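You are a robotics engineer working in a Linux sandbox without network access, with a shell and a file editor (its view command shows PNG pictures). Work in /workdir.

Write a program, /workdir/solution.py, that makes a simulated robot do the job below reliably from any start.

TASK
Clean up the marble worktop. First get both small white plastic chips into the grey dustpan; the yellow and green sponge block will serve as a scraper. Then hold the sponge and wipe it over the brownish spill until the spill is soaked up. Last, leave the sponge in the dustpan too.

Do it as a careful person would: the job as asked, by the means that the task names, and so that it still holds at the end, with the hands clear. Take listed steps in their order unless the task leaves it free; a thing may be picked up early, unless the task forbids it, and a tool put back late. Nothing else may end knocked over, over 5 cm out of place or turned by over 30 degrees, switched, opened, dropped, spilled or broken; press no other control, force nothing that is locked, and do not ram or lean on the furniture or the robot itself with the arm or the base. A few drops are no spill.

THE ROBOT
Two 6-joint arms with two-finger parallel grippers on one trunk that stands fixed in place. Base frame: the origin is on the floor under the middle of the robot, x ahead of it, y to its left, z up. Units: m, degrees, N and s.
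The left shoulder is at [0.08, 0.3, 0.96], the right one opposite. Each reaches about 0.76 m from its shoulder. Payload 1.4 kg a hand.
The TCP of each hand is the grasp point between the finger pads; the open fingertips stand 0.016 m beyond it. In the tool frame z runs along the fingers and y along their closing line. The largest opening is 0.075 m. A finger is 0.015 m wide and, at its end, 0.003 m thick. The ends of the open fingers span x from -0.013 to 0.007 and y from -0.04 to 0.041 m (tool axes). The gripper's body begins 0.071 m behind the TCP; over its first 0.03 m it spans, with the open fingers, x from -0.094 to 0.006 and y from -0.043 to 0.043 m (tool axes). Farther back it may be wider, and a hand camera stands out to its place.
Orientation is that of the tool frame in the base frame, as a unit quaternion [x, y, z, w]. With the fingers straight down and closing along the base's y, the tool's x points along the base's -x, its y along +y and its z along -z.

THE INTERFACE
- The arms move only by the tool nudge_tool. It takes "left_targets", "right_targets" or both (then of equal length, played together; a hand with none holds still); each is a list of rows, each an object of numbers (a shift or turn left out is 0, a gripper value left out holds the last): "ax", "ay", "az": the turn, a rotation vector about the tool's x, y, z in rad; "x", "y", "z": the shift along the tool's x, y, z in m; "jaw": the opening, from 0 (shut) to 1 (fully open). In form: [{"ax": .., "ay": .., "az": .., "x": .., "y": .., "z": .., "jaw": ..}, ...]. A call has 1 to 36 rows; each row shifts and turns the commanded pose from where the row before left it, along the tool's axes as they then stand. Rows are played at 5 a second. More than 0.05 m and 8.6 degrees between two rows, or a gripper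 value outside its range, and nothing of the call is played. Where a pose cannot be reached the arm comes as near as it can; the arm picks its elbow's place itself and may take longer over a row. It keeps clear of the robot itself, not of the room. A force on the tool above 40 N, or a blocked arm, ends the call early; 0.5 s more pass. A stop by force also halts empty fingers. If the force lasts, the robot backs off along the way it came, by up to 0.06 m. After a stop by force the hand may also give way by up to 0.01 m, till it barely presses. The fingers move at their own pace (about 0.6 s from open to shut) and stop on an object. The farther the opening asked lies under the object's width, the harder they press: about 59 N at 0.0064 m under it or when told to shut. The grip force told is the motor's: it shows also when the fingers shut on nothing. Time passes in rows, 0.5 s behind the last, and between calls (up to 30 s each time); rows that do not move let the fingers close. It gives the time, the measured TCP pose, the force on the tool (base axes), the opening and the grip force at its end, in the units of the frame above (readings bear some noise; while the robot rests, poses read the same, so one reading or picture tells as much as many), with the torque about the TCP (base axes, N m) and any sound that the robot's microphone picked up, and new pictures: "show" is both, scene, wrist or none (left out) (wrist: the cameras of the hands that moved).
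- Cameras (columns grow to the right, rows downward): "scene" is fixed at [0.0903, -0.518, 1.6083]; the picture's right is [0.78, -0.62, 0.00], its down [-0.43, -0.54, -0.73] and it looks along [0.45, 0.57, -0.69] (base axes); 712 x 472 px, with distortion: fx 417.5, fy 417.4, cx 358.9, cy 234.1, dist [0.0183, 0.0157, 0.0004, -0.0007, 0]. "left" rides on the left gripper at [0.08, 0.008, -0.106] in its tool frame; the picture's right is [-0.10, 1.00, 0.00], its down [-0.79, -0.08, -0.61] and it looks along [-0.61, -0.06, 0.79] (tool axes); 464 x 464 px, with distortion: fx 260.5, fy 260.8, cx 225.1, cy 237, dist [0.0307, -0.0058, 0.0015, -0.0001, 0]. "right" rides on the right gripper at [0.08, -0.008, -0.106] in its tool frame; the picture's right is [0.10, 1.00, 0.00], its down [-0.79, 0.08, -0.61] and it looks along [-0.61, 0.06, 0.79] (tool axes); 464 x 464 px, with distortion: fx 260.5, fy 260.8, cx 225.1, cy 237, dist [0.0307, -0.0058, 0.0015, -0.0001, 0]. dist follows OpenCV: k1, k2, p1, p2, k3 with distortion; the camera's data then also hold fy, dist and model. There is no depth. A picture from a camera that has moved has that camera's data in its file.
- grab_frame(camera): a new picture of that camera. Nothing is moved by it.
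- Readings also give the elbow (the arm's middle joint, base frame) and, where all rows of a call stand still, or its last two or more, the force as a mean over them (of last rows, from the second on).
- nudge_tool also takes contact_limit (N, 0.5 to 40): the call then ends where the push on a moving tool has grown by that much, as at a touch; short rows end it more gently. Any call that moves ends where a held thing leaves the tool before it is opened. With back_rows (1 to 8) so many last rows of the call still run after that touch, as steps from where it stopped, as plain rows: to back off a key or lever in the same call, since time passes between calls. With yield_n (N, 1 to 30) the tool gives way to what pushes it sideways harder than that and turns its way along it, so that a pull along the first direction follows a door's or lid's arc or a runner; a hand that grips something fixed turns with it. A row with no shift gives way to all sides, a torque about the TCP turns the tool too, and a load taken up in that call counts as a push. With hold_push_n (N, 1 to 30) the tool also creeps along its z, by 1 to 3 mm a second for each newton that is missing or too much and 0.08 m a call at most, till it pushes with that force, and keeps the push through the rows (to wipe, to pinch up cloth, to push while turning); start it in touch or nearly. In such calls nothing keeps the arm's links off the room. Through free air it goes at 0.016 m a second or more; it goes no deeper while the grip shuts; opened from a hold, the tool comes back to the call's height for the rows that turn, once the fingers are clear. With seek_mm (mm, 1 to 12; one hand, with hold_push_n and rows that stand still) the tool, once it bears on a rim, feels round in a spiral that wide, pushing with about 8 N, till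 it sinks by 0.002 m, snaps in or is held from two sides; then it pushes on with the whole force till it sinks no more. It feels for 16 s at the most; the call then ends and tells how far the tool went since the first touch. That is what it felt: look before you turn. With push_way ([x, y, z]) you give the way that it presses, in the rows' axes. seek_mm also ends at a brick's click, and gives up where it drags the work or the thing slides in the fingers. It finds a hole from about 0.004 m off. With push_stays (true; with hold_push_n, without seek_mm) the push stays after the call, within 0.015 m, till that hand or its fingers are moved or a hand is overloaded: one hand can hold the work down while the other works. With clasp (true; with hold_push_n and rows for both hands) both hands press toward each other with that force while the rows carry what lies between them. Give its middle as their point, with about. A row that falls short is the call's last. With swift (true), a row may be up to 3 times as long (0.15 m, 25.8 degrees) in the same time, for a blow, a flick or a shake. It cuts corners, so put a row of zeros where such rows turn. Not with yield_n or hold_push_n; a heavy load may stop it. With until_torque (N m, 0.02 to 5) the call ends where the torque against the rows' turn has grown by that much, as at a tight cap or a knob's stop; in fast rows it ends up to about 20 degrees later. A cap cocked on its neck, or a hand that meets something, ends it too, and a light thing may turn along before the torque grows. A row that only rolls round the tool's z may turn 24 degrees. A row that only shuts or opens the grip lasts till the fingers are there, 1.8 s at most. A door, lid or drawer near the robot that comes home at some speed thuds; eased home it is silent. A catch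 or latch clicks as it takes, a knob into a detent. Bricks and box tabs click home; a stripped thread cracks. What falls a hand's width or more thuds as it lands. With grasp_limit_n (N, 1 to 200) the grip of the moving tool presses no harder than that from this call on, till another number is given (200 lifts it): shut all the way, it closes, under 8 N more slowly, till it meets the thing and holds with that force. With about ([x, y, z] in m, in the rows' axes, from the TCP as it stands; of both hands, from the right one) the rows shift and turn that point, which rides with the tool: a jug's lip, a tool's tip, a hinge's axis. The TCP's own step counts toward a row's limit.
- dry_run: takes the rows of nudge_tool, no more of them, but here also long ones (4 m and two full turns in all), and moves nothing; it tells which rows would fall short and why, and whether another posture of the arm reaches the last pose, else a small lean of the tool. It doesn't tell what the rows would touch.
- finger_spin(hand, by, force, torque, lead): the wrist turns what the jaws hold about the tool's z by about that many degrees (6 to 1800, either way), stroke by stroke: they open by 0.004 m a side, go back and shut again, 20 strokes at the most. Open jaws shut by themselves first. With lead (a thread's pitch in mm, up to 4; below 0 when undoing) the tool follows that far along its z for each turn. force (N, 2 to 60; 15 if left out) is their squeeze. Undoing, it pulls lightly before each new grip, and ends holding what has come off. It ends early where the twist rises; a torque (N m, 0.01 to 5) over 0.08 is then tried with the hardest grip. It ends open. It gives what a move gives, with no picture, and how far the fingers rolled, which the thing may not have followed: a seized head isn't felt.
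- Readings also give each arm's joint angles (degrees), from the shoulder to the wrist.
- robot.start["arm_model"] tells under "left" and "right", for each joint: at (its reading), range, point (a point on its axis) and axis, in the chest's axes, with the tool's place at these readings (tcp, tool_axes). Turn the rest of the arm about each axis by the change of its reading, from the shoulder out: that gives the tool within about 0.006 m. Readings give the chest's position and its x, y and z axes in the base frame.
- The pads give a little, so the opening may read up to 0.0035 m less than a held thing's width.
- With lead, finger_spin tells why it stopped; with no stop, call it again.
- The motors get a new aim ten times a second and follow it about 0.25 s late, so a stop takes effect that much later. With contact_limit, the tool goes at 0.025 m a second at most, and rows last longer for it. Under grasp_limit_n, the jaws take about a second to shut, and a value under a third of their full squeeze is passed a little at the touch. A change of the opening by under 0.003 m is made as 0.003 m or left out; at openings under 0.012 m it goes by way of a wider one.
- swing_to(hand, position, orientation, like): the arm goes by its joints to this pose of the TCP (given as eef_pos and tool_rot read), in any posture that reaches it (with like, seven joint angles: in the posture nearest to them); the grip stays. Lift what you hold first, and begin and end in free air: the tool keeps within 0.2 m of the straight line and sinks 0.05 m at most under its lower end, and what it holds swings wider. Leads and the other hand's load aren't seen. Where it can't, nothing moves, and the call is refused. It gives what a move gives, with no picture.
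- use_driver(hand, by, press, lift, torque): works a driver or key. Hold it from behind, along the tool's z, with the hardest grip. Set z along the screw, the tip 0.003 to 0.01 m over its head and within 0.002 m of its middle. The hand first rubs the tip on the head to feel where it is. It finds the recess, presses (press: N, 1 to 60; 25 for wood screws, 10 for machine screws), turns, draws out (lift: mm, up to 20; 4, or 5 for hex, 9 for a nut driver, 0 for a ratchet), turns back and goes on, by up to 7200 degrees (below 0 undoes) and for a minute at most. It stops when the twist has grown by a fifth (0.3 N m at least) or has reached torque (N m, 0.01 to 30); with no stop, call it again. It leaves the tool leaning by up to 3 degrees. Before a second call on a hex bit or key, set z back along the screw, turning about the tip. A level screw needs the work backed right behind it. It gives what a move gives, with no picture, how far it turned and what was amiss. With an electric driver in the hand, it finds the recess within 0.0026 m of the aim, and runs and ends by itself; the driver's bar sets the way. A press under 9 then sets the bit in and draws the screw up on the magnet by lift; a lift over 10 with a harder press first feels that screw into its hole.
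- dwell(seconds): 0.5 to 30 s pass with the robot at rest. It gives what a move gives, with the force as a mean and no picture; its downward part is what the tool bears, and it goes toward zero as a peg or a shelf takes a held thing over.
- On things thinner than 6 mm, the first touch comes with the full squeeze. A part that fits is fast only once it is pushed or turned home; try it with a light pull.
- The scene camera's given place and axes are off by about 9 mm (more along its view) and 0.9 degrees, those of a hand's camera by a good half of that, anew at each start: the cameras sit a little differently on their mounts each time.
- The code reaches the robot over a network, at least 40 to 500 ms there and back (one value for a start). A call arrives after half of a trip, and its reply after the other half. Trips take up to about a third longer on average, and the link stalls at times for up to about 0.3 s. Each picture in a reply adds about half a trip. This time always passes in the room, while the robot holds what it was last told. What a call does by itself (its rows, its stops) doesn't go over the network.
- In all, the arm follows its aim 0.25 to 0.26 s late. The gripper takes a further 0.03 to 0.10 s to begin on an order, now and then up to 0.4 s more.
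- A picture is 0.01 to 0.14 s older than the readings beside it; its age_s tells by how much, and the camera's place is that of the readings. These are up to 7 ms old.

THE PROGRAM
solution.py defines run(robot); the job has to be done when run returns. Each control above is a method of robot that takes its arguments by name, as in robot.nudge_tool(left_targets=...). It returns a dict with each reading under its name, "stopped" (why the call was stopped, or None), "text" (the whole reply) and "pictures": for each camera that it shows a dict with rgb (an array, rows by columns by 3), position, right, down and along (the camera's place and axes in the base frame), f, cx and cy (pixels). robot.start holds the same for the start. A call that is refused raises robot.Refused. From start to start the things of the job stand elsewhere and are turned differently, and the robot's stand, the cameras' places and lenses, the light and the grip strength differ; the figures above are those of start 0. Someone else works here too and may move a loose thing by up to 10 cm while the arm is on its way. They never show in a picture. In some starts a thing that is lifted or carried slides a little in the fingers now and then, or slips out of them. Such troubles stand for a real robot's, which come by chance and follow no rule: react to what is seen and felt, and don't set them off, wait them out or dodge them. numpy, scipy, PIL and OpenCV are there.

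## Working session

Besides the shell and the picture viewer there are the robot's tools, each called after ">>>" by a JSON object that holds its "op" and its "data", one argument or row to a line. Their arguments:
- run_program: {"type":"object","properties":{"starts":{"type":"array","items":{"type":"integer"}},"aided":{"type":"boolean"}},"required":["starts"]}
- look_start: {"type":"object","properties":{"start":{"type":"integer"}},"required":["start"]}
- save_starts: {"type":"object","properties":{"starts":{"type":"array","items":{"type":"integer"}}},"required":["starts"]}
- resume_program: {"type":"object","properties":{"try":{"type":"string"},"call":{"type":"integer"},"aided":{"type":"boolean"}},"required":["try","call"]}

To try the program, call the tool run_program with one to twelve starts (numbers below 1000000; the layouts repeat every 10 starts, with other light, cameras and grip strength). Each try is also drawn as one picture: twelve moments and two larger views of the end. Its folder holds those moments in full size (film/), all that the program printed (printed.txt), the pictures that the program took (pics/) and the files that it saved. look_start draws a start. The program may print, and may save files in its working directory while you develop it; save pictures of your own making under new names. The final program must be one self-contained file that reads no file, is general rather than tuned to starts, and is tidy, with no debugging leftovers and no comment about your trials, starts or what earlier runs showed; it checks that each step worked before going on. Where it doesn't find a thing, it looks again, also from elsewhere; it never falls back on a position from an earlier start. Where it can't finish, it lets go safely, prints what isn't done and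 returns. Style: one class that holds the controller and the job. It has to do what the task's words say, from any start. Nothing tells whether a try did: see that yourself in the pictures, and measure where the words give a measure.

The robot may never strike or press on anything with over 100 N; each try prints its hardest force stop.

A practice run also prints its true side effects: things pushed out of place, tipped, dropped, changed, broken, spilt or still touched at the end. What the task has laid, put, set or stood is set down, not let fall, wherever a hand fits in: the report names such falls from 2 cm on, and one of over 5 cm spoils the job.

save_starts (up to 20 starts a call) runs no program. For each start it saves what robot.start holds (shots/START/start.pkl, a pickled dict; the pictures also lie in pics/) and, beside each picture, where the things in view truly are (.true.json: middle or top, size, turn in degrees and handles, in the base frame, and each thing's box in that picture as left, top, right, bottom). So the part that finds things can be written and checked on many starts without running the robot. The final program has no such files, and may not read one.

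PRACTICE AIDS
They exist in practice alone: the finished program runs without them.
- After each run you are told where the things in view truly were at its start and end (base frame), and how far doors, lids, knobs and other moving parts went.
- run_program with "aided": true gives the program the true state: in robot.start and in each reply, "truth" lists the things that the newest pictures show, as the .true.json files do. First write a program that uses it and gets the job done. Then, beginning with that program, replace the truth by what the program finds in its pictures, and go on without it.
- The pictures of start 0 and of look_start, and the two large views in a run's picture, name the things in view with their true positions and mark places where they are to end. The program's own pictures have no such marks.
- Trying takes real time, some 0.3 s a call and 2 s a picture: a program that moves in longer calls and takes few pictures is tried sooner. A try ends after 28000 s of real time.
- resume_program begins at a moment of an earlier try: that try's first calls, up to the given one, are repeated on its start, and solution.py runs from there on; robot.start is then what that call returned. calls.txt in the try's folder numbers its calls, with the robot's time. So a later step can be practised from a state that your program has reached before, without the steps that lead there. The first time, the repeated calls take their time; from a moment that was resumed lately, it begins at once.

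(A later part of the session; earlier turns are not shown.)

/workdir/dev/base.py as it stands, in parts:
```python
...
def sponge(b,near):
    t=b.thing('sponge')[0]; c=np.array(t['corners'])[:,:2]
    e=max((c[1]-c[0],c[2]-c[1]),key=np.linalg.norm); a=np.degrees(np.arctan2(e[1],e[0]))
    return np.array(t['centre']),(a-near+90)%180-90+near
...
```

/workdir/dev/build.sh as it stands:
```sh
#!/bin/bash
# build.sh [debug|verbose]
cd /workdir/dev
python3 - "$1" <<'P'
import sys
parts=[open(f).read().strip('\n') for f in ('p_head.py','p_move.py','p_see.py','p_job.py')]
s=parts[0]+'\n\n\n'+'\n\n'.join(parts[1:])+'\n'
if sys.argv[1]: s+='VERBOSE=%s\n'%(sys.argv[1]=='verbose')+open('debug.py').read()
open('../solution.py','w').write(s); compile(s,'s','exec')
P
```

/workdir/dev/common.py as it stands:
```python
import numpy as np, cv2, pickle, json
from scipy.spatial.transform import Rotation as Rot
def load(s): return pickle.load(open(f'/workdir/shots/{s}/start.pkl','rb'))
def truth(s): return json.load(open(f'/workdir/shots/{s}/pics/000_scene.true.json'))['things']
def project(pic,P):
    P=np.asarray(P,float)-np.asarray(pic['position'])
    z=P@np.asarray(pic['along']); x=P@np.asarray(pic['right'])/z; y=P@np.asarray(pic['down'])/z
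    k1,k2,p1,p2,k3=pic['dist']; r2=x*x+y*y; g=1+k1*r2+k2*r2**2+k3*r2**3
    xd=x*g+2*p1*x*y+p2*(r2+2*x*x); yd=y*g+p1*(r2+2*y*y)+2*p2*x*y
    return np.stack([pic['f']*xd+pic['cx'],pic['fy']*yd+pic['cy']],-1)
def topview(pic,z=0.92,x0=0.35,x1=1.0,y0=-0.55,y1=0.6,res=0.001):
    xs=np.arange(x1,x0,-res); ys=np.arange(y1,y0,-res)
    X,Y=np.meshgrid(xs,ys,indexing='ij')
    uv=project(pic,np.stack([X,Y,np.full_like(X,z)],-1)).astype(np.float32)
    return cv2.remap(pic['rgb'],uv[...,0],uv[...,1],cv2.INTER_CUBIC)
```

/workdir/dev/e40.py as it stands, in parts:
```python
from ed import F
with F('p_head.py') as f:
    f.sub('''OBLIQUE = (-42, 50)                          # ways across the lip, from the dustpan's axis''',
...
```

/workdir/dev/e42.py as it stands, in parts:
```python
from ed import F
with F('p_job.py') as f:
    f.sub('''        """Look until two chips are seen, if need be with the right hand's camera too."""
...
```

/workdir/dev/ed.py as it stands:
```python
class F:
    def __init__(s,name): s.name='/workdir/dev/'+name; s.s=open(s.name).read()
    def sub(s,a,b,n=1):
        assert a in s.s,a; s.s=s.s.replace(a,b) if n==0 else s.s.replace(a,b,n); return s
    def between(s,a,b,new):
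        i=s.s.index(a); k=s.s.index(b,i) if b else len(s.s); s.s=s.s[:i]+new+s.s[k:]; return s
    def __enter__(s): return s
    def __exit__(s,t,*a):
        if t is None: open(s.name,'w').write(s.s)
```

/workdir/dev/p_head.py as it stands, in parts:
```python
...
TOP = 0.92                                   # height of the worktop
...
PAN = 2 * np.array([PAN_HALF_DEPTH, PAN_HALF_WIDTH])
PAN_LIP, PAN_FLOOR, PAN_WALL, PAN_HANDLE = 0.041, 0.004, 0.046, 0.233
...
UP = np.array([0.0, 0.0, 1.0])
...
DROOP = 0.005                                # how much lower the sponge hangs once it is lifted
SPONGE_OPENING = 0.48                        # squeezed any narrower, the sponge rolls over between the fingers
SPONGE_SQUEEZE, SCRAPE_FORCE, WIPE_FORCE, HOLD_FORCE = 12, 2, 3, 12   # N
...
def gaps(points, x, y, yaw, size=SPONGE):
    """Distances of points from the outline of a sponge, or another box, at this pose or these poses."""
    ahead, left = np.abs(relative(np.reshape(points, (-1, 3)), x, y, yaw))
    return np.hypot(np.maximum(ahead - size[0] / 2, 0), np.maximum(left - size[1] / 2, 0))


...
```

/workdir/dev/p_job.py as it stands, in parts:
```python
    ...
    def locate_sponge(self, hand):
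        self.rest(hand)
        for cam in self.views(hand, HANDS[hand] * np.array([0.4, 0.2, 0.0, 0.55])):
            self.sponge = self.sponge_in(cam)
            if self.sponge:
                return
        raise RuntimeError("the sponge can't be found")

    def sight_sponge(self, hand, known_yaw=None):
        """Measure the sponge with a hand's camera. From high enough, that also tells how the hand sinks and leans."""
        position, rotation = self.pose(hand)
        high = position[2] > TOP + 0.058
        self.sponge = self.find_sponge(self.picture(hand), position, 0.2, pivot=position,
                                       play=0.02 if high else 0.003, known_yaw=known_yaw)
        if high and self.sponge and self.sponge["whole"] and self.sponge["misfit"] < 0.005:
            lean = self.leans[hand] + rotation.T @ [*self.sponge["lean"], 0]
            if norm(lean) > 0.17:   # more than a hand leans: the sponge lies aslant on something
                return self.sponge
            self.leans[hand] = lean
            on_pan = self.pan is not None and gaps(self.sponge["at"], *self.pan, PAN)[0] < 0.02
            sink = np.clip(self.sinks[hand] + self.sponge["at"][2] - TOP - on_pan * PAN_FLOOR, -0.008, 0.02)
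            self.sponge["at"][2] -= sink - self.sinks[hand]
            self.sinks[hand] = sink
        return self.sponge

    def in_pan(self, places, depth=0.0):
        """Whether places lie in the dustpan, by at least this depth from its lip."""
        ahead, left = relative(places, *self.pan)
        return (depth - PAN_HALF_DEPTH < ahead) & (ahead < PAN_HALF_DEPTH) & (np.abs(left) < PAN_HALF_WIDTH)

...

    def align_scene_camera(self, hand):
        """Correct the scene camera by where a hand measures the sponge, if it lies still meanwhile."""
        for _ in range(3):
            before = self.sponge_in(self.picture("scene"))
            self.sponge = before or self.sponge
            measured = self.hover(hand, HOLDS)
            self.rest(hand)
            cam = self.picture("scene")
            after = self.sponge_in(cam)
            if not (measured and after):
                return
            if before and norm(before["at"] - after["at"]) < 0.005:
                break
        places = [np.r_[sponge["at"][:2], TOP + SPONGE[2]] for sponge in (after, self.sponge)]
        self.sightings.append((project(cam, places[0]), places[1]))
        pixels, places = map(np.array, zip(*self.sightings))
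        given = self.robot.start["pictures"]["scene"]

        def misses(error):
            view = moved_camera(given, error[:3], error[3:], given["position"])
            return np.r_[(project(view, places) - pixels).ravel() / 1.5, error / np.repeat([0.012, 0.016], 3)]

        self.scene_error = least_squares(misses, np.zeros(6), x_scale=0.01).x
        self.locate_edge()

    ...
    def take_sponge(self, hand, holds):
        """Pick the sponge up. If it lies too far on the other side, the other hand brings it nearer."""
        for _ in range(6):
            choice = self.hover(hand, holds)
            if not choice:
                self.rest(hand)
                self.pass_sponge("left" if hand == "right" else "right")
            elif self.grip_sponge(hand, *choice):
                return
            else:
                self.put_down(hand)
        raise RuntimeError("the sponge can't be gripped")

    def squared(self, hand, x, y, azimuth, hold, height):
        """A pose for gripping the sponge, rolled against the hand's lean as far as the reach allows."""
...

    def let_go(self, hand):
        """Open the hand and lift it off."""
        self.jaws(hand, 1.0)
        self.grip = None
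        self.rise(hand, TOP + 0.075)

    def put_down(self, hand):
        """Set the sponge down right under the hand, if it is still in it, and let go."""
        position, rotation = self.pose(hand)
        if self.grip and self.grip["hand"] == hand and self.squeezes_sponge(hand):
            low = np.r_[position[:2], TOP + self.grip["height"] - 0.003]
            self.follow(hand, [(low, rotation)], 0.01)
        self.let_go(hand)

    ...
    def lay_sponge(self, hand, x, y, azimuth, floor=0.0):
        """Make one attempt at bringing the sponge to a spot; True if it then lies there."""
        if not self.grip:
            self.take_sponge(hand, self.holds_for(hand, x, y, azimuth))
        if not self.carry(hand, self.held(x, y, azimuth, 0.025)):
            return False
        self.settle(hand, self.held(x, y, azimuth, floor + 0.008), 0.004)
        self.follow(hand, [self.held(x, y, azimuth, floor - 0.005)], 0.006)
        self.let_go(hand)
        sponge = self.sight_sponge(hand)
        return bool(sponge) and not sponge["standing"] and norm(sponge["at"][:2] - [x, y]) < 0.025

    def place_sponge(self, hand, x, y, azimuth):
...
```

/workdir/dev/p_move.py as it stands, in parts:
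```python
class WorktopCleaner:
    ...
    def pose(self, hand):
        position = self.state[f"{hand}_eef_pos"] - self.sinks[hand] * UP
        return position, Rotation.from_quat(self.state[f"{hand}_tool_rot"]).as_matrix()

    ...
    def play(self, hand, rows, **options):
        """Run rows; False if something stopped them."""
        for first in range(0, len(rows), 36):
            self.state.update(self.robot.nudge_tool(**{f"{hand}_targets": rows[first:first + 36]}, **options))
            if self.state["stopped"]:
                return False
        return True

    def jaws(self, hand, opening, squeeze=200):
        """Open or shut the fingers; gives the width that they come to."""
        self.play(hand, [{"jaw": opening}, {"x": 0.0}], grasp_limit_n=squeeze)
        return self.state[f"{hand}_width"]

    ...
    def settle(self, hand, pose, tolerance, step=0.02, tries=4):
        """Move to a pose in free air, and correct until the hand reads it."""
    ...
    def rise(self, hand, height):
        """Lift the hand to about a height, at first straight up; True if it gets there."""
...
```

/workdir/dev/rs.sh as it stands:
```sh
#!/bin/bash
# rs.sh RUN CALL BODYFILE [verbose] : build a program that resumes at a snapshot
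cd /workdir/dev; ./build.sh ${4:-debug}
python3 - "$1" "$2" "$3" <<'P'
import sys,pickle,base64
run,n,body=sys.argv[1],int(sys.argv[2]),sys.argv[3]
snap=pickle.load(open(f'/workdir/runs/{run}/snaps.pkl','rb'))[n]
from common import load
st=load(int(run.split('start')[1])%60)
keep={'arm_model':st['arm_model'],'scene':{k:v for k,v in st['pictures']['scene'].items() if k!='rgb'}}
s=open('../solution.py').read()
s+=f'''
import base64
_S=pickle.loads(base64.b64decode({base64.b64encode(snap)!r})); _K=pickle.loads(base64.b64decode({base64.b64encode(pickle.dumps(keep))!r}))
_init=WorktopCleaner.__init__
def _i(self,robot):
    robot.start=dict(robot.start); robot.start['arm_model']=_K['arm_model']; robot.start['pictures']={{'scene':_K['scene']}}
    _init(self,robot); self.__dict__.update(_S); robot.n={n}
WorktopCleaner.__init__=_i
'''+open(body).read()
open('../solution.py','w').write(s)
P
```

```bash
cd /workdir/dev && cat > e44.py <<'E'
from ed import F
with F('p_head.py') as f:
    f.sub('''SPONGE_OPENING =''','''ALOFT = TOP + 0.022                          # a sponge with its foot this high doesn't lie on anything
SPONGE_OPENING =''')
with F('p_job.py') as f:
    f.between('''        if high and self.sponge and self.sponge["whole"]''','''    def in_pan''','''        if high and self.sponge and self.sponge["whole"] and self.sponge["misfit"] < 0.005:
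            self.align_hand(hand, self.sponge)
        return self.sponge

''')
    f.sub('''    def align_scene_camera(self, hand):''','''    def align_hand(self, hand, sponge):
        """Correct how a hand sinks and leans by its view of the sponge, unless that lies aslant or hangs."""
        lean = self.leans[hand] + self.pose(hand)[1].T @ [*sponge["lean"], 0]
        if norm(lean) < 0.17 and sponge["at"][2] < ALOFT:
            on_pan = self.pan is not None and gaps(sponge["at"], *self.pan, PAN)[0] < 0.02
            sink = np.clip(self.sinks[hand] + sponge["at"][2] - TOP - on_pan * PAN_FLOOR, -0.008, 0.02)
            sponge["at"][2] -= sink - self.sinks[hand]
            self.leans[hand], self.sinks[hand] = lean, sink

    def align_scene_camera(self, hand):''')
    f.between('''    def let_go(self, hand):''','''    def put_down''','''    def let_go(self, hand):
        """Open the hand, lift it off and look at the sponge. If that clings to a finger, it is set down anew."""
        self.grip = None
        for last in (False, False, True):
            self.jaws(hand, 1.0)
            self.rise(hand, TOP + 0.075)
            if not self.sight_sponge(hand) or self.sponge["at"][2] < ALOFT or last:
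                return
            position, rotation = self.pose(hand)
            self.settle(hand, (position - (self.sponge["at"][2] - TOP + 0.008) * UP, rotation), 0.006, 0.01, 2)
            self.jaws(hand, SPONGE_OPENING, SPONGE_SQUEEZE)

''')
    f.sub('''        self.put_down(hand)
        self.sight_sponge(hand)
        return False
''','''        self.put_down(hand)
        return False
''')
    f.sub('''        sponge = self.sight_sponge(hand)
        return bool(sponge) and not sponge["standing"] and norm(sponge["at"][:2] - [x, y]) < 0.025
''','''        return bool(self.sponge) and not self.sponge["standing"] and norm(self.sponge["at"][:2] - [x, y]) < 0.025
''')
E
python3 e44.py; awk 'length>120' p_*.py; cat > body_h.py <<'E'
def _w(self):
    self.play("left",[{"x":0.0}])
    self.let_go("left")
    self.locate_sponge("left")
WorktopCleaner.work=_w
WorktopCleaner.clear_hand=lambda s,h: None
E
python3 - <<'E'
import pickle
p='/workdir/runs/041_start65/snaps.pkl'; s=pickle.load(open(p,'rb')); s[316]=s[295]; pickle.dump(s,open(p,'wb'))
E
./rs.sh 041_start65 320 body_h.py
```

```text
(no output)
```

>>> {"op": "resume_program", "data": {
  "try": "041_start65",
  "call": 320,
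  "aided": true
}}

```text
start 65: the program ran to its end; ended at 529 s after 11 calls; force stops 0; side effects: none; picture: runs/043_start65/film.png
truly, at the start (base frame, m): corner block middle [0.661, -0.21, 0.928], turned -22.0 degrees; dustpan middle [0.628, -0.01, 0.952], turned -180.0 degrees; corner block middle [0.644, -0.325, 0.928], turned -76.0 degrees; sponge middle [0.496, 0.407, 0.936]
truly, at the end (base frame, m): corner block middle [0.564, 0.009, 0.932], turned -62.0 degrees; dustpan middle [0.627, -0.018, 0.952], turned -179.0 degrees; corner block middle [0.58, 0.014, 0.932], turned -63.0 degrees; sponge middle [0.527, -0.045, 0.942]
undone 2 {'take_sponge': 0, 'lay_sponge': 0, 'scrape_once': 0, 'lift_pan_along': 0, 'wipe ': 0, 'holds_sponge -> False': 0, 'locate_sponge': 1, 'nudge_sponge': 0} !! 1 ['Not done: wipe up the spill; leave the sponge in the dustpan.']
```

```bash
cd /workdir/dev && cut -c1-200 /workdir/runs/043_start65/dbg.txt | head -40
```

```text
[321 512s] let_go left
 [322] jaws -> 0.0749  
     TRUE sponge [0.524, -0.052, 0.967]   0.99
 [323] sight_sponge -> {at=[ 0.534 -0.035  0.951], yaw=1.621, lean=[ 0.219 -0.006], standing=False, whole=True, misfit=0.004153, doubt=0.006509}  
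 [324] l True at [ 0.518 -0.037  0.965] err [ 1. -2.  4.] rot [ 0.2 -0.4 -0.3] F [7.4, -6.2, 2.3] w 0.0749
  !! 325 stopped in row 1 (left hand): the held thing left the tool; the commanded pose is now the measured one ["left joints allow a turn about the tool's z of: [150.0, -80.0]", 'stopped in row 1 (le
 [325] jaws -> 0.0347  
 [326] jaws -> 0.0746  
 [327] l True at [ 0.519 -0.035  0.994] err [-1.  2. -1.] rot [-0.1  0.1  0. ] F [-5.3, 5.6, -3.0] w 0.0746
     TRUE sponge [0.527, -0.045, 0.942]   0.96
 [328] sight_sponge -> {at=[ 0.541 -0.037  0.928], yaw=-0.4501, lean=[-0.048 -0.067], standing=False, whole=True, misfit=0.00689, doubt=0.007523}  
[328 521s] locate_sponge left
 [329] l True at [ 0.52  -0.037  1.036] err [ 0. -2. 11.] rot [ 0.8 -1.  -0.6] F [-1.0, 0.8, 0.6] w 0.0746
 [330] l True at [0.17  0.529 1.029] err [4. 2. 4.] rot [-1.2 -0.5  0.4] F [2.5, 2.7, 3.1] w 0.0746
     TRUE corner [0.564, 0.009, 0.932] -62.0 0 [0.924, 0.94]
     TRUE dustpa [0.627, -0.018, 0.952] -179.0 0 [0.92, 0.984] C=[ 0.566 -0.019  0.952]
     TRUE corner [0.58, 0.014, 0.932] -63.0 0 [0.924, 0.94]
 [331] sponge_in -> {at=[ 0.523 -0.038  0.92 ], yaw=-1.948, lean=[0. 0.], standing=False, whole=True, misfit=0.004456, doubt=0.004194}  
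Not done: wipe up the spill; leave the sponge in the dustpan.
mounts {'left': array([ 0.008, -0.004, -0.002]), 'right': array([-0.01 , -0.003,  0.005])} leans {'left': array([ 0.312, -4.417, -0.053]), 'right': array([ 3.473, -0.352, -2.562])} sinks {'left': np.f
```

```bash
cd /workdir/dev && ./build.sh debug && wc -l ../solution.py p_*.py && cat p_head.py p_move.py
```

```text
  1472 ../solution.py
   175 p_head.py
   815 p_job.py
   189 p_move.py
   221 p_see.py
  2872 total
"""Clean the worktop: scrape both chips into the dustpan, wipe up the spill, stow the sponge.

The dustpan opens toward the worktop's edge, so the hands first turn it to face the chips.
The sponge goes to the right hand by way of the worktop, and that hand scrapes the chips in.
The dustpan is put back; then the left hand wipes up the spill and lays the sponge in the pan.

Lengths are in metres and angles in degrees, in the base frame. A tool attitude is an azimuth
(the compass direction that the fingers point to) and a tilt (forward from straight down).
"""
from itertools import product

import cv2
import numpy as np
from numpy.linalg import norm
from scipy.optimize import least_squares
from scipy.spatial.transform import Rotation

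TOP = 0.92                                   # height of the worktop
SPONGE = np.array([0.092, 0.063, 0.031])     # length, width, height
PAD = 0.008                                  # thickness of the sponge's green layer
CHIP = np.array([0.034, 0.016, 0.016])
PAN_HALF_DEPTH, PAN_HALF_WIDTH = 0.11, 0.122
PAN = 2 * np.array([PAN_HALF_DEPTH, PAN_HALF_WIDTH])
PAN_LIP, PAN_FLOOR, PAN_WALL, PAN_HANDLE = 0.041, 0.004, 0.046, 0.233
MAP_X, MAP_Y, CELL = (0.34, 0.90), (-0.60, 0.66), 0.002   # the top view's extent and cell size
UP = np.array([0.0, 0.0, 1.0])

HANDS = {"left": 1, "right": -1}             # with the sign of each one's side
SHOULDERS = {hand: np.array([0.06, 0.3 * side, TOP]) for hand, side in HANDS.items()}   # seen from above
JOINTS = [0, 1, 3, 4, 5, 6]                  # the readings of the six joints that move
JOINT_MARGINS = np.array([2, 2, 31, 7, 2, 2])  # kept from the joints' ends; most at the stretched elbow
ARM_RADIUS = 0.055
CAMERA = np.array([0.08, 0.0, -0.106])       # a hand camera and the open fingertips, in tool axes
FINGERTIPS = np.array([[0.004, -0.039, 0.0155], [0.004, 0.039, 0.0155]])

CLEAR = TOP + 0.105                          # a TCP this high passes over the dustpan
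GRIP_HEIGHT = 0.024                          # of the TCP above the sponge's foot
DROOP = 0.005                                # how much lower the sponge hangs once it is lifted
ALOFT = TOP + 0.022                          # a sponge with its foot this high doesn't lie on anything
SPONGE_OPENING = 0.48                        # squeezed any narrower, the sponge rolls over between the fingers
SPONGE_SQUEEZE, SCRAPE_FORCE, WIPE_FORCE, HOLD_FORCE = 12, 2, 3, 12   # N
STROKE_SHAPES = list(product(range(40, 151, 10), (12, 24), (-45, 35),
                             (-0.07, -0.045, -0.02, 0.005, 0.03), (-0.01, 0.006, 0.022)))
STROKE_DEPTHS = (0.12, 0.105, 0.09)          # how far behind the dustpan's lip a chip is left
OBLIQUE = (-42, 50)                          # the widest ways across the lip, from the dustpan's axis
LAST_STEPS = 3                               # a stroke's poses across the lip, and again beyond it
# Holds on the sponge, the best first: the hand's tilt, and how far the TCP lies behind the sponge's middle.
HOLDS = [(36, 0.012), (42, 0.012), (30, 0.012), (22, 0.012), (12, 0.012), (45, 0.012), (45, 0.026)]
FAR_HOLDS = [(42, 0.012), (45, 0.012), (45, 0.026), (45, 0.037)]   # with more tilt the camera would scrape
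# Pinches on the dustpan's wall, the best first: the depth from the lip, and the hand's tilt.
PAN_GRIPS = [(0.13, 36), (0.115, 38), (0.13, 43), (0.11, 44), (0.095, 45), (0.08, 45)]
SPARE_PAN_GRIPS = [(0.13, 22), (0.13, 8), (0.09, 25), (0.17, 40), (0.17, 22), (0.065, 45), (0.05, 45)]
PAN_LIFT = 0.03                              # how high the dustpan is carried
PAN_ROOM = 0.222                             # how far from the edge the turned dustpan may reach


def heading(angle):
    """Level unit vector of a compass direction."""
    angle = np.radians(angle)
    return np.stack([np.cos(angle), np.sin(angle), 0 * angle], -1)


def bearing(vector):
    return np.degrees(np.arctan2(vector[..., 1], vector[..., 0]))


def nearest_turn(angle, to, period=180):
    """The equivalent of an angle that lies nearest to another."""
    return (angle - to + period / 2) % period - period / 2 + to


def attitude(azimuth, tilt):
    return Rotation.from_euler("ZY", [azimuth, -tilt], degrees=True).as_matrix() @ np.diag([-1.0, 1.0, -1.0])


def turn_between(start, end, axes=np.eye(3)):
    """The rotation vector from one attitude to another, in the first one's axes unless these are given."""
    return axes @ Rotation.from_matrix(start.T @ end).as_rotvec()


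def placed(points, x, y, yaw):
    """Points of a thing's own frame in the base frame, for one pose or arrays of poses."""
    x, y, yaw = (np.asarray(v, float)[..., None] for v in (x, y, np.radians(yaw)))
    a, b, h = np.asarray(points, float).T
    return np.stack(np.broadcast_arrays(x + a * np.cos(yaw) - b * np.sin(yaw),
                                        y + a * np.sin(yaw) + b * np.cos(yaw), TOP + h), -1)


def relative(points, x, y, yaw):
    """The reverse of placed, on the level: how far points lie ahead of a pose and to its left."""
    x, y, yaw = (np.asarray(v, float)[..., None] for v in (x, y, np.radians(yaw)))
    dx, dy = np.asarray(points)[..., 0] - x, np.asarray(points)[..., 1] - y
    return dx * np.cos(yaw) + dy * np.sin(yaw), dy * np.cos(yaw) - dx * np.sin(yaw)


def gaps(points, x, y, yaw, size=SPONGE):
    """Distances of points from the outline of a sponge, or another box, at this pose or these poses."""
    ahead, left = np.abs(relative(np.reshape(points, (-1, 3)), x, y, yaw))
    return np.hypot(np.maximum(ahead - size[0] / 2, 0), np.maximum(left - size[1] / 2, 0))


def holding(x, y, azimuth, hold, height):
    """The tool pose that holds the sponge's middle at x, y, with the TCP at a height over the worktop."""
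    tilt, back = hold
    return placed([(-back, 0, height)], x, y, azimuth)[0], attitude(azimuth, tilt)


def rounded_box(length, width, low, high, radius=0.006):
    """Outline points of an upright box with rounded corners."""
    ring = [np.sign(heading(q + 45)) * [length / 2 - radius, width / 2 - radius, 0] + radius * heading(q + a)
            for q in (0, 90, 180, 270) for a in (0, 30, 60, 90)]
    return np.vstack([np.array(ring) + h * UP for h in (low, high)])


def project(cam, points):
    rel = np.asarray(points, float) - cam["position"]
    depth = np.maximum(rel @ cam["along"], 1e-3)
    x, y = rel @ cam["right"] / depth, rel @ cam["down"] / depth
    k1, k2, p1, p2, k3 = cam["dist"]
    r2 = np.minimum(x * x + y * y, 3.0)
    gain = 1 + r2 * (k1 + r2 * (k2 + r2 * k3))
    u = x * gain + 2 * p1 * x * y + p2 * (r2 + 2 * x * x)
    v = y * gain + p1 * (r2 + 2 * y * y) + 2 * p2 * x * y
    return np.stack([cam["f"] * u + cam["cx"], cam["fy"] * v + cam["cy"]], -1)


def cast(cam, pixels, z):
    """Where the rays through these pixels meet a level plane."""
    matrix = np.array([[cam["f"], 0, cam["cx"]], [0, cam["fy"], cam["cy"]], [0, 0, 1]])
    flat = cv2.undistortPoints(np.asarray(pixels, float).reshape(-1, 1, 2), matrix, np.asarray(cam["dist"]))[:, 0]
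    rays = flat[:, :1] * cam["right"] + flat[:, 1:] * cam["down"] + cam["along"]
    return cam["position"] + rays * (z - cam["position"][2]) / np.minimum(rays[:, 2:], -1e-3)


def sample(image, pixels):
    """Image values at fractional pixels of any array shape; NaN outside the image."""
    pixels = np.asarray(pixels, np.float32)
    flat = pixels.reshape(-1, 2)
    rows = np.resize(flat, (len(flat) // 1024 + 1, 1024, 2))
    values = cv2.remap(image, rows, None, cv2.INTER_LINEAR, borderValue=(np.nan,) * 4)
    return values.reshape(-1, *image.shape[2:])[:len(flat)].reshape(pixels.shape[:-1] + image.shape[2:])


def moved_camera(cam, shift, turn, pivot):
    """The camera after a turn (rotation vector, rad) about a point, and a shift."""
    rot = Rotation.from_rotvec(turn).as_matrix()
    axes = {name: rot @ cam[name] for name in ("right", "down", "along")}
    return {**cam, **axes, "position": pivot + rot @ (cam["position"] - pivot) + shift}


def log_colours(cam):
    return np.log(cam["rgb"].astype(np.float32) + 8)


def fine_detail(rgb):
    """How much brighter than its surroundings each pixel is."""
    grey = cv2.GaussianBlur(cv2.cvtColor(np.ascontiguousarray(rgb), cv2.COLOR_RGB2GRAY), (0, 0), 0.8)
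    return np.log((grey + 8.0) / (cv2.medianBlur(grey, 31) + 8.0))


def blobs(mask, least):
    """Masks of the connected patches with at least so many pixels, the largest first."""
    count, labels, stats, _ = cv2.connectedComponentsWithStats(mask.astype(np.uint8))
    order = sorted(range(1, count), key=lambda i: -stats[i, cv2.CC_STAT_AREA])
    return [labels == i for i in order if stats[i, cv2.CC_STAT_AREA] >= least]


def morph(mask, operation, size):
    disc = cv2.getStructuringElement(cv2.MORPH_ELLIPSE, (size, size))
    return cv2.morphologyEx(mask.astype(np.uint8), operation, disc) > 0


def around(mask, speck, width):
    """The surroundings of a mask, without its specks."""
    return morph(morph(mask, cv2.MORPH_OPEN, speck), cv2.MORPH_DILATE, width)
class WorktopCleaner:
    def __init__(self, robot):
        self.robot = robot
        self.state = dict(robot.start)
        self.mounts = {hand: np.zeros(3) for hand in HANDS}   # hand cameras' offsets, in tool axes
        self.leans = {hand: np.zeros(3) for hand in HANDS}    # hands' true attitudes less their readings
        self.sinks = {hand: 0.007 for hand in HANDS}          # how far the hands lie below their readings
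        self.disparity = np.zeros(3)        # the right hand's measure of a place less the left one's
        self.sightings = []                 # scene pixels of places that a hand has measured
        self.scene_error = np.zeros(6)      # shift and turn that put the scene camera right
        self.edge = None                    # x of the worktop's front edge
        self.pan = self.pan_home = None     # x, y and yaw
        self.pan_untouched = True
        self.chips, self.clutter, self.spill = [], [], None
        self.tried = []                     # the earlier strokes: each one's chip and first azimuth
        self.before = {}                    # scene pictures from before the dustpan and the chips were moved
        self.sponge = None                  # where it was last seen or left
        self.grip = None                    # how the sponge is held
        self.undone = {"chips": "scrape the chips into the dustpan and put it back",
                       "spill": "wipe up the spill", "sponge": "leave the sponge in the dustpan"}

    # ------------------------------------------------------------------ arms

    def pose(self, hand):
        position = self.state[f"{hand}_eef_pos"] - self.sinks[hand] * UP
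        return position, Rotation.from_quat(self.state[f"{hand}_tool_rot"]).as_matrix()

    def joints(self, hand):
        return np.radians(self.state[f"{hand}_joint angles"])[JOINTS]

    def chain(self, hand, joints):
        """The tool's pose at these joint angles, with each joint's axis and a point on it."""
        model = self.robot.start["arm_model"][hand]
        turn, shift = np.array(self.state["chest axes"], float).T, self.state["chest position"] - self.sinks[hand] * UP
        axes, points = [], []
        for i, angle in zip(JOINTS, joints):
            axis, point = np.array(model["axis"][i]), np.array(model["point"][i])
            axes.append(turn @ axis)
            points.append(turn @ point + shift)
            turn = turn @ cv2.Rodrigues(axis * (angle - np.radians(model["at"][i])))[0]
            shift = points[-1] - turn @ point
        return (turn @ model["tcp"] + shift, turn @ np.array(model["tool_axes"]).T), np.array(axes), np.array(points)

    def solve(self, hand, pose):
        """Joint angles for a pose, or None if it is not well within reach."""
        model = self.robot.start["arm_model"][hand]
        low, high = np.radians(np.array(model["range"])[JOINTS].T + [JOINT_MARGINS, -JOINT_MARGINS])
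        joints = np.radians(model["at"])[JOINTS]
        for _ in range(40):
            (position, rotation), axes, points = self.chain(hand, joints)
            miss = np.r_[pose[0] - position, 0.3 * turn_between(rotation, pose[1], rotation)]
            if norm(miss) < 5e-4:
                return joints
            jacobian = np.vstack([np.cross(axes, position - points).T, 0.3 * axes.T])
            step = jacobian.T @ np.linalg.solve(jacobian @ jacobian.T + 1e-4 * np.eye(6), miss)
            joints = np.clip(joints + step * min(1, 0.4 / np.abs(step).max()), low, high)
        return None

    def reaches(self, hand, poses):
        return all(self.solve(hand, pose) is not None for pose in poses)

    def first_in_reach(self, hand, poses):
        """The first of these poses that the hand reaches, or else the last."""
        return next((pose for pose in poses if self.reaches(hand, [pose])), poses[-1])

    def hidden(self, cam, places, postures=None, radius=ARM_RADIUS):
        """Which places the arms hide from a camera, as they stand or at the given joint angles."""
        balls = []
        for hand, joints in (postures or {hand: self.joints(hand) for hand in HANDS}).items():
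            (position, rotation), _, points = self.chain(hand, joints)
            spine = [*points[1:], position - 0.04 * rotation[:, 2], position + rotation @ CAMERA]
            balls += [np.linspace(a, b, 7) for a, b in zip(spine, spine[1:])]
        balls = np.vstack(balls) - cam["position"]
        rays = np.asarray(places) - cam["position"]
        along = (rays / norm(rays, axis=-1, keepdims=True)) @ balls.T
        return (((balls ** 2).sum(1) - along ** 2 < radius ** 2) & (along > 0.15)).any(-1)

    def play(self, hand, rows, **options):
        """Run rows; False if something stopped them."""
        for first in range(0, len(rows), 36):
            self.state.update(self.robot.nudge_tool(**{f"{hand}_targets": rows[first:first + 36]}, **options))
            if self.state["stopped"]:
                return False
        return True

    def jaws(self, hand, opening, squeeze=200):
        """Open or shut the fingers; gives the width that they come to."""
        self.play(hand, [{"jaw": opening}, {"x": 0.0}], grasp_limit_n=squeeze)
        return self.state[f"{hand}_width"]

    def squeezes_sponge(self, hand):
        return self.state[f"{hand}_grip_force"] > 1.5 and self.state[f"{hand}_width"] > 0.015

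    def follow(self, hand, poses, step=0.03, **options):
        """Move through poses in straight lines; True if the hand gets to the last.

        The rows start from the measured pose, so each call also makes up for the arm's sag and lag.
        If the soft sponge is reported lost while the fingers still squeeze it, the move goes on.
        """
        for _ in range(4):
            position, rotation = self.pose(hand)
            rows, places, goals = [], [], []
            for i, (goal, facing) in enumerate(poses):
                way, turn = goal - position, turn_between(rotation, facing)
                count = int(max(norm(way), 0.32 * norm(turn)) / step) + 1
                for _ in range(count):
                    row = np.r_[rotation.T @ way, turn] / count
                    rows.append(dict(zip(("x", "y", "z", "ax", "ay", "az"), row.tolist())))
                    position, rotation = position + way / count, rotation @ cv2.Rodrigues(turn / count)[0]
                    places.append(position)
                    goals.append(i)
            if self.play(hand, rows, **options):
                return norm(self.pose(hand)[0] - position) < 0.025
            if not ("left the tool" in self.state["stopped"] and self.squeezes_sponge(hand)):
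                break
            poses = poses[goals[np.argmin(norm(places - self.pose(hand)[0], axis=1))]:]
        return False

    @staticmethod
    def pressing(rotation, force):
        """The options that keep a tool pressed straight down, during a call and after it."""
        return {"hold_push_n": force, "push_way": (rotation.T @ -UP).tolist(), "push_stays": True}

    def press(self, hand, force):
        """Press straight down and keep that up; more gently if the touch stops the hand."""
        for share in (1, 0.6):
            if self.play(hand, [{"x": 0.0}] * 10, **self.pressing(self.pose(hand)[1], share * force)):
                return

    def slide(self, hand, poses, force, step):
        """Move through poses on the level, pressed on what lies under the tool."""
        position, rotation = self.pose(hand)
        level = [(np.r_[goal[:2], position[2]], facing) for goal, facing in poses]
        return self.follow(hand, level, step, **self.pressing(rotation, force))

    def settle(self, hand, pose, tolerance, step=0.02, tries=4):
        """Move to a pose in free air, and correct until the hand reads it."""
        for _ in range(tries):
            if not self.follow(hand, [pose], step):
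                return False
            if np.abs(self.pose(hand)[0] - pose[0]).max() < tolerance:
                break
        return True

    def travel(self, hand, pose):
        """Swing to a pose by the joints, which keeps them in range, without sinking on the way."""
        start, end = self.joints(hand), self.solve(hand, pose)
        if end is None:
            return False
        floor = [-np.inf, -np.inf, min(self.pose(hand)[0][2], pose[0][2])]
        count = int(np.degrees(np.abs(end - start)).max() / 7) + 1
        way = [self.chain(hand, joints)[0] for joints in np.linspace(start, end, count + 1)[1:-1]]
        way = [(np.maximum(position, floor), rotation) for position, rotation in way]
        return self.follow(hand, way + [pose], 0.045)

    def above(self, hand, pose, height):
        """A pose at about this height over the given one, drawn back as far as the reach needs."""
        back = heading(bearing(self.chain(hand, self.joints(hand))[2][0] - pose[0]))
        for lower, inward in (*product((0, 0.015, 0.03), (0, 0.015, 0.03)), (0.03, 0.06)):
            lifted = np.r_[pose[0][:2], max(height - lower, pose[0][2])] + inward * back, pose[1]
            if self.reaches(hand, [lifted]):
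                return lifted
        return pose

    def rise(self, hand, height):
        """Lift the hand to about a height, at first straight up; True if it gets there."""
        position, rotation = self.pose(hand)
        first = position + np.clip(height - position[2], 0, 0.022) * UP, rotation
        top = self.above(hand, first, height)
        way = [first, top] if self.reaches(hand, [first]) else [top]
        for _ in range(4):
            if self.pose(hand)[0][2] > top[0][2] - 0.012:
                return True
            self.follow(hand, way, 0.022)
            way = [top]
        return self.pose(hand)[0][2] > min(top[0][2] - 0.012, TOP + 0.07)

    def go(self, hand, pose, height=CLEAR):
        """Rise to a height, cross over to a pose and come down to it; True if the hand gets there."""
        over = self.above(hand, pose, height)
        return (self.rise(hand, height) and self.travel(hand, over)
                and (norm(over[0] - pose[0]) < 0.002 or self.follow(hand, [pose])))

    def rest(self, hand):
        """Take an empty hand aside, out of the other's way and of the scene camera's view."""
        way = 65 * HANDS[hand]
        pose = SHOULDERS[hand] + (CLEAR - TOP) * UP + 0.25 * heading(way), attitude(way, 20)
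        if norm(self.pose(hand)[0] - pose[0]) > 0.03 and not any(self.go(hand, pose) for _ in range(3)):
            raise RuntimeError(f"the {hand} arm is blocked")
```

```bash
cd /workdir/dev && cat p_see.py
```

```text
    # ------------------------------------------------------------------ reading pictures

    @staticmethod
    def top_view(cam, z=TOP):
        """The picture's log colours laid out on the worktop, and each cell's place."""
        grid = np.stack(np.meshgrid(np.arange(*MAP_X, CELL), np.arange(*MAP_Y, CELL), [z], indexing="ij"), -1)[:, :, 0]
        return sample(log_colours(cam), project(cam, grid)), grid

    def find_edge(self, cam):
        """The worktop's front edge, from its blue band: x as a polynomial of y."""
        view, grid = self.top_view(cam)
        view = cv2.GaussianBlur(view, (9, 1), 0)
        blue = np.nan_to_num(view[..., 2] - view[..., 0])
        step = np.zeros_like(blue)
        step[:-3] = np.clip(blue[:-3] - blue[3:], 0, 0.3) * (blue[:-3] > 0.12)
        ys = grid[0, :, 1]
        lines = [(slope, x) for slope in np.arange(-0.12, 0.121, 0.005) for x in np.arange(0.37, 0.62, CELL)]
        rows = np.rint((np.array(lines) @ np.stack([ys, np.ones_like(ys)]) - MAP_X[0]) / CELL).astype(int)
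        scores = step[rows.clip(0, len(step) - 1), np.arange(len(ys))].mean(1)
        slope, x = lines[int(np.argmax(scores))]
        return np.array([slope, x + 0.003]) if scores.max() > 0.03 else None

    def find_clutter(self, cam, edge):
        """Places at the back of the worktop that are too dark or too colourful for marble."""
        view, grid = (cells[::3, ::3] for cells in self.top_view(cam))
        shade = view.mean(2) - np.nanmedian(view)
        return grid[((np.ptp(view, axis=2) > 0.5) | (shade < -0.9)) & (np.abs(grid[..., 0] - edge - 0.27) < 0.07)
                    & (np.abs(grid[..., 1] + 0.25) < 0.27)]

    @staticmethod
    def fingertip_shift(wide, narrow, pose):
        """A hand camera's offset in tool axes, from pictures with wide and narrow jaws, or None."""
        position, rotation = pose
        darker = (log_colours(narrow) - log_colours(wide)).max(2) > 0.25
        rows, columns = np.indices(darker.shape)
        tips = position + FINGERTIPS @ rotation.T
        seen = []
        for tip, root in zip(project(wide, tips), project(wide, tips - 0.02 * rotation[:, 2])):
            finger = blobs(darker & (np.hypot(columns - tip[0], rows - tip[1]) < 36), 40)
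            if not finger:
                return None
            pixels = np.argwhere(finger[0])[:, ::-1]
            seen.append(pixels[np.argsort(pixels @ (root - tip))[:5]].mean(0))
        fit = least_squares(lambda shift: np.r_[(project(wide, tips - rotation @ shift) - seen).ravel(), shift / 0.003],
                            np.zeros(3), x_scale=0.005)
        return fit.x if np.abs(fit.fun[:4]).max() < 3.5 and norm(fit.x) < 0.02 else None

    @staticmethod
    def sponge_masks(cam):
        """For each patch that may be the sponge, the masks of its green layer and of all of it."""
        r, g, b = np.moveaxis(cv2.GaussianBlur(log_colours(cam), (0, 0), 0.7), -1, 0)
        tint = (r + g) / 2 - b
        deep = morph((g - r > 0.18) & (g - b > 0.08), cv2.MORPH_OPEN, 3)
        green = morph((g - r > 0.1) & (g - b > 0.0), cv2.MORPH_OPEN, 3)
        yellow = (tint > 0.3) & around((tint > 0.45) & (r - g < 0.2) & ~green, 2, 3)
        for pad in [pad for pad in blobs(morph(green, cv2.MORPH_CLOSE, 3), 20) if deep[pad].mean() > 0.2][:6]:
            yield pad, next(whole for whole in blobs(morph(pad | yellow, cv2.MORPH_CLOSE, 5), 20) if whole[pad].any())

    def find_sponge(self, cam, near, within, **hints):
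        """The sponge's pose if it shows within a distance of a place, or None."""
        for masks in self.sponge_masks(cam):
            ray = cast(cam, np.argwhere(masks[1]).mean(0)[::-1], TOP + SPONGE[2] / 2)[0] - cam["position"]
            by_size = cam["f"] * SPONGE[0] / np.sqrt(masks[1].sum())
            middle = cam["position"] + ray * min(1.0, by_size / norm(ray))
            if (np.abs(middle - near)[:2] < np.add(within, 0.03)).all() and abs(middle[2] - TOP) < 0.1:
                sponge = self.fit_sponge(cam, masks, middle, **hints)
                if sponge["misfit"] < 0.06 and (np.abs(sponge["at"] - near)[:2] < within).all():
                    return sponge
        return None

    @staticmethod
    def fit_sponge(cam, masks, middle, pivot=None, play=0.02, known_yaw=None):
        """The sponge's pose from its outlines.

        For a hand camera, pivot is the TCP: its true height is then fitted too, and its lean
        within about the play (rad).
        "standing" tells that it is on a long side, with its green face to the left of its yaw.
        """
        ways = heading(np.arange(0, 360, 15))[:, :2].T
        reach, clipped = [], []
        for mask in masks:
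            pixels = np.argwhere(mask)[:, ::-1]
            outermost = pixels[np.argmax(pixels @ ways, 0)]
            reach.append((pixels @ ways).max(0))
            clipped.append(((outermost < 2) | (outermost > np.array(mask.shape[::-1]) - 3)).any(1))
        flat = [rounded_box(*SPONGE[:2], low, SPONGE[2]) for low in (SPONGE[2] - PAD, 0.001)]
        standing = [box[:, [0, 2, 1]] + [0, -SPONGE[2] / 2, SPONGE[1] / 2] for box in flat]

        def misses(v, boxes):
            view = cam if pivot is None else moved_camera(cam, -v[3] * UP, [v[4], v[5], 0], pivot)
            # The green layer of a standing sponge may be mostly hidden behind the yellow one.
            cuts, weights = (clipped, (1.0, 0.4)) if boxes is flat else ((True, clipped[1]), (1.0, 1.0))
            out = []
            for box, seen, cut, weight in zip(boxes, reach, cuts, weights):
                miss = (project(view, placed(box, v[0], v[1], v[2] * 100)) @ ways).max(0) - seen
                out.append(weight * np.where(cut, np.minimum(miss, 0), miss))
            return np.concatenate(out + [v[3:] / [0.004, play, play]])

        span, away = np.sqrt(masks[1].sum()) + 30, heading(bearing(middle - cam["position"]))
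        guesses = [(flat, [known_yaw], 0.02)] if known_yaw is not None else []
        fits = []
        for boxes, yaws, enough in (*guesses, (flat, range(0, 180, 30), 0.008), (standing, range(0, 360, 60), 0)):
            for yaw in yaws:
                start = min(([*(middle + beyond * away)[:2], yaw / 100, 0, 0, 0] for beyond in (0, 0.015, 0.03, 0.045)),
                            key=lambda v: np.abs(misses(np.array(v), boxes)).sum())
                fit = least_squares(misses, start, args=(boxes,), loss="soft_l1",
                                    x_scale=[0.01, 0.01, 0.1, 0.01, 0.05, 0.05], max_nfev=30)
                errors = np.abs(fit.fun) / span * (1.0 if boxes is flat else 2.5)
                fits.append({"at": np.array([*fit.x[:2], TOP + fit.x[3]]), "yaw": fit.x[2] * 100, "lean": fit.x[4:],
                             "standing": boxes is standing, "whole": not np.any(clipped[0]),
                             "misfit": errors[:-3].mean(), "doubt": errors.mean()})
            best = min(fits, key=lambda each: each["doubt"])
            if best["doubt"] < enough:
                break
        return best

    @staticmethod
    def pan_edges():
        """Points along the dustpan's edges, the way across each, and which side is the brighter."""
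        d, w = PAN_HALF_DEPTH, PAN_HALF_WIDTH
        lines = [((-d, 0.002 - w, 0), (-d, w - 0.002, 0), (-1, 0, 0), 1),
                 ((PAN_LIP - d, 0.01 - w, 0.002), (PAN_LIP - d, w - 0.01, 0.002), (1, 0, 0), 1),
                 ((d, -w, PAN_WALL), (d, w, PAN_WALL), (1, 0, 0), 0)]
        for side in (-1, 1):
            lines += [((-d, side * (w - 0.002), 0), (PAN_LIP - d, side * w, 0.01), (0, side, 0), 1),
                      ((PAN_LIP - d, side * w, 0.01), (0.05, side * w, PAN_WALL), (0, side, 0), 0),
                      ((0.05, side * w, PAN_WALL), (d, side * w, PAN_WALL), (0, side, 0), 0)]
        return (np.vstack([np.linspace(a, b, 16) for a, b, _, _ in lines]),
                np.repeat([line[2] for line in lines], 16, 0), np.repeat([line[3] for line in lines], 16))

    def find_pan(self, cam, near, within):
        """The dustpan's middle and the way from its lip to its handle as (x, y, yaw), or None."""
        grey = log_colours(cam).mean(2)
        view, grid = self.top_view(cam)
        plain = np.where(view[..., 2] - view[..., 0] > 0.3, np.nan, view.mean(2))[::2, ::2].astype(np.float32)
        across = np.linspace(-0.09, 0.09, 7)
        strips = np.array([(g - PAN_HALF_DEPTH, s, 0) for g in (-0.008, 0.02, 0.055) for s in across])
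        spots = grid[::3, ::3].reshape(-1, 3)
        spots = spots[(np.abs(spots[:, :2] - near[:2]) < within).all(1)]
        guesses = []
        for yaw in near[2] + np.arange(-45, 46, 5):
            cells = (placed(strips, spots[:, 0], spots[:, 1], yaw)[..., 1::-1] - [MAP_Y[0], MAP_X[0]]) / (2 * CELL)
            before, lip, floor = np.moveaxis(sample(plain, cells).reshape(-1, 3, len(across)), 1, 0)
            scores = np.nan_to_num(np.clip(before - lip, -0.3, 0.4) + np.clip(floor - lip, -0.3, 0.4)
                                   - np.abs(lip - np.sort(lip, 1)[:, 2:3]).clip(0, 0.4)).mean(1)
            guesses += [(scores[i], *spots[i, :2], yaw) for i in np.argsort(-scores)[:3]]
        points, ways, signed = self.pan_edges()

        def match(poses):
            inner, outer = (sample(grey, project(cam, placed(points + k * ways, *poses.T))) for k in (-0.002, 0.002))
            step = np.nan_to_num(outer - inner)
            return np.tanh(np.where(signed, step, np.abs(step)) / 0.25).mean(1)

        def climb(pose):
            nearby = np.stack(np.meshgrid(*[np.arange(-2, 3)] * 3), -1).reshape(-1, 3)
            slides = pose + np.outer(np.arange(-0.04, 0.041, 0.002), heading(pose[2] + 90))
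            pose = slides[np.argmax(match(slides))]
            for size in (0.002, 0.002, 0.001, 0.0005):
                poses = pose + nearby * [size, size, size * 500]
                pose = poses[np.argmax(match(poses))]
            return pose

        poses = np.array([climb(near)] + [climb(np.array(guess[1:])) for guess in sorted(guesses, reverse=True)[:10]])
        scores = match(poses)
        return poses[np.argmax(scores)] if scores.max() > 0.35 else None

    def chip_spots(self, cam, low, high):
        """Places between two corners that look like a chip, as (score, place), the best first."""
        grey = log_colours(cam).min(2)
        axes = [np.arange(a - 0.025, b + 0.025, 0.001) for a, b in zip(low, high)]
        grid = np.stack(np.meshgrid(*axes, [TOP], indexing="ij"), -1)[:, :, 0]
        tops, feet = (sample(grey, project(cam, grid + h * UP)) for h in (CHIP[2], 0))
        if not np.isfinite(feet).any():
            return []
        grid, level = grid[25:-25, 25:-25], np.nanmedian(feet)
        to_camera, off_pan = cam["position"] - grid, ~self.in_pan(grid, 0.012)

        def at(view, offset):
            i, j = np.rint(offset[:2] * 1000).astype(int) + 25
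            return view[i:i + grid.shape[0], j:j + grid.shape[1]]

        face = [(0, 0), (0, 4), (0, -4)] + [(a, b) for a in (-13.5, 13.5) for b in (-4, 4)]
        rim = [(a, b) for a in (-12, 0, 12) for b in (-12.5, 12.5)] + [(a, b) for a in (-22, 22) for b in (-5, 5)]
        model = np.pad(face + [(-8, 0), (8, 0)] + rim, ((0, 0), (0, 1))) / 1000
        yaws, scores = range(0, 180, 15), []
        for yaw in yaws:
            offsets = placed(model, 0, 0, yaw) * [1, 1, 0]
            values = np.array([at(tops, offset) for offset in offsets[:9]])
            # A side that faces the camera hides the worktop next to it: look beside its foot.
            ring = np.sort([np.where(to_camera @ offset > 0, at(feet, offset), at(tops, offset))
                            for offset in offsets[9:]], 0)
            bright = values[:7].mean(0)
            outline, holes = np.minimum(bright - ring[-4:].mean(0), 0.3), np.clip(bright - values[7:].max(0), 0, 0.35)
            dark_ground = np.maximum(level - 0.35 - ring[6], 0) * off_pan
            dimness = np.clip(level + 0.25 - bright, 0, 0.15)
            scores.append(np.nan_to_num(outline + 0.6 * holes - values[:7].std(0) - dark_ground - dimness))
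        best, turns = np.max(scores, 0), np.take(yaws, np.argmax(scores, 0))
        peaks = (best > 0.05) & (best == cv2.dilate(best, np.ones((11, 11))))
        spots = []
        for score, place, yaw in sorted(zip(best[peaks], grid[peaks], turns[peaks]), key=lambda spot: -spot[0]):
            if all(gaps(place, *other[:2], turn, CHIP) > 0.005 for _, other, turn in spots):
                spots.append((score, place, yaw))
        return [spot[:2] for spot in spots]

    @staticmethod
    def new_marks(cam, earlier):
        """The places of small bright or dark things that an earlier picture doesn't show."""
        now, then = fine_detail(cam["rgb"]), fine_detail(earlier)
        new = np.maximum(np.minimum(now, now - then), np.minimum(-now, then - now)) > 0.13
        return [cast(cam, np.argwhere(mark).mean(0)[::-1], TOP + CHIP[2])[0] - CHIP[2] * UP
                for mark in blobs(morph(morph(new, cv2.MORPH_CLOSE, 5), cv2.MORPH_OPEN, 3), 25) if mark.sum() < 1000]

    def brownness(self, cam):
        """How much browner than the marble each cell of the top view is."""
        view, grid = self.top_view(cam)
        r, g, b = np.moveaxis(cv2.GaussianBlur(view, (0, 0), 0.8), -1, 0)
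        tint = (r + g) / 2 - b
        strip = (np.abs(grid[..., 0] - 0.6) < 0.07) & np.isfinite(tint)
        tint = np.nan_to_num(tint - np.median(tint[strip]))
        return np.where((r - g > -0.04) & (r - g < 0.3), tint, 0), grid
```

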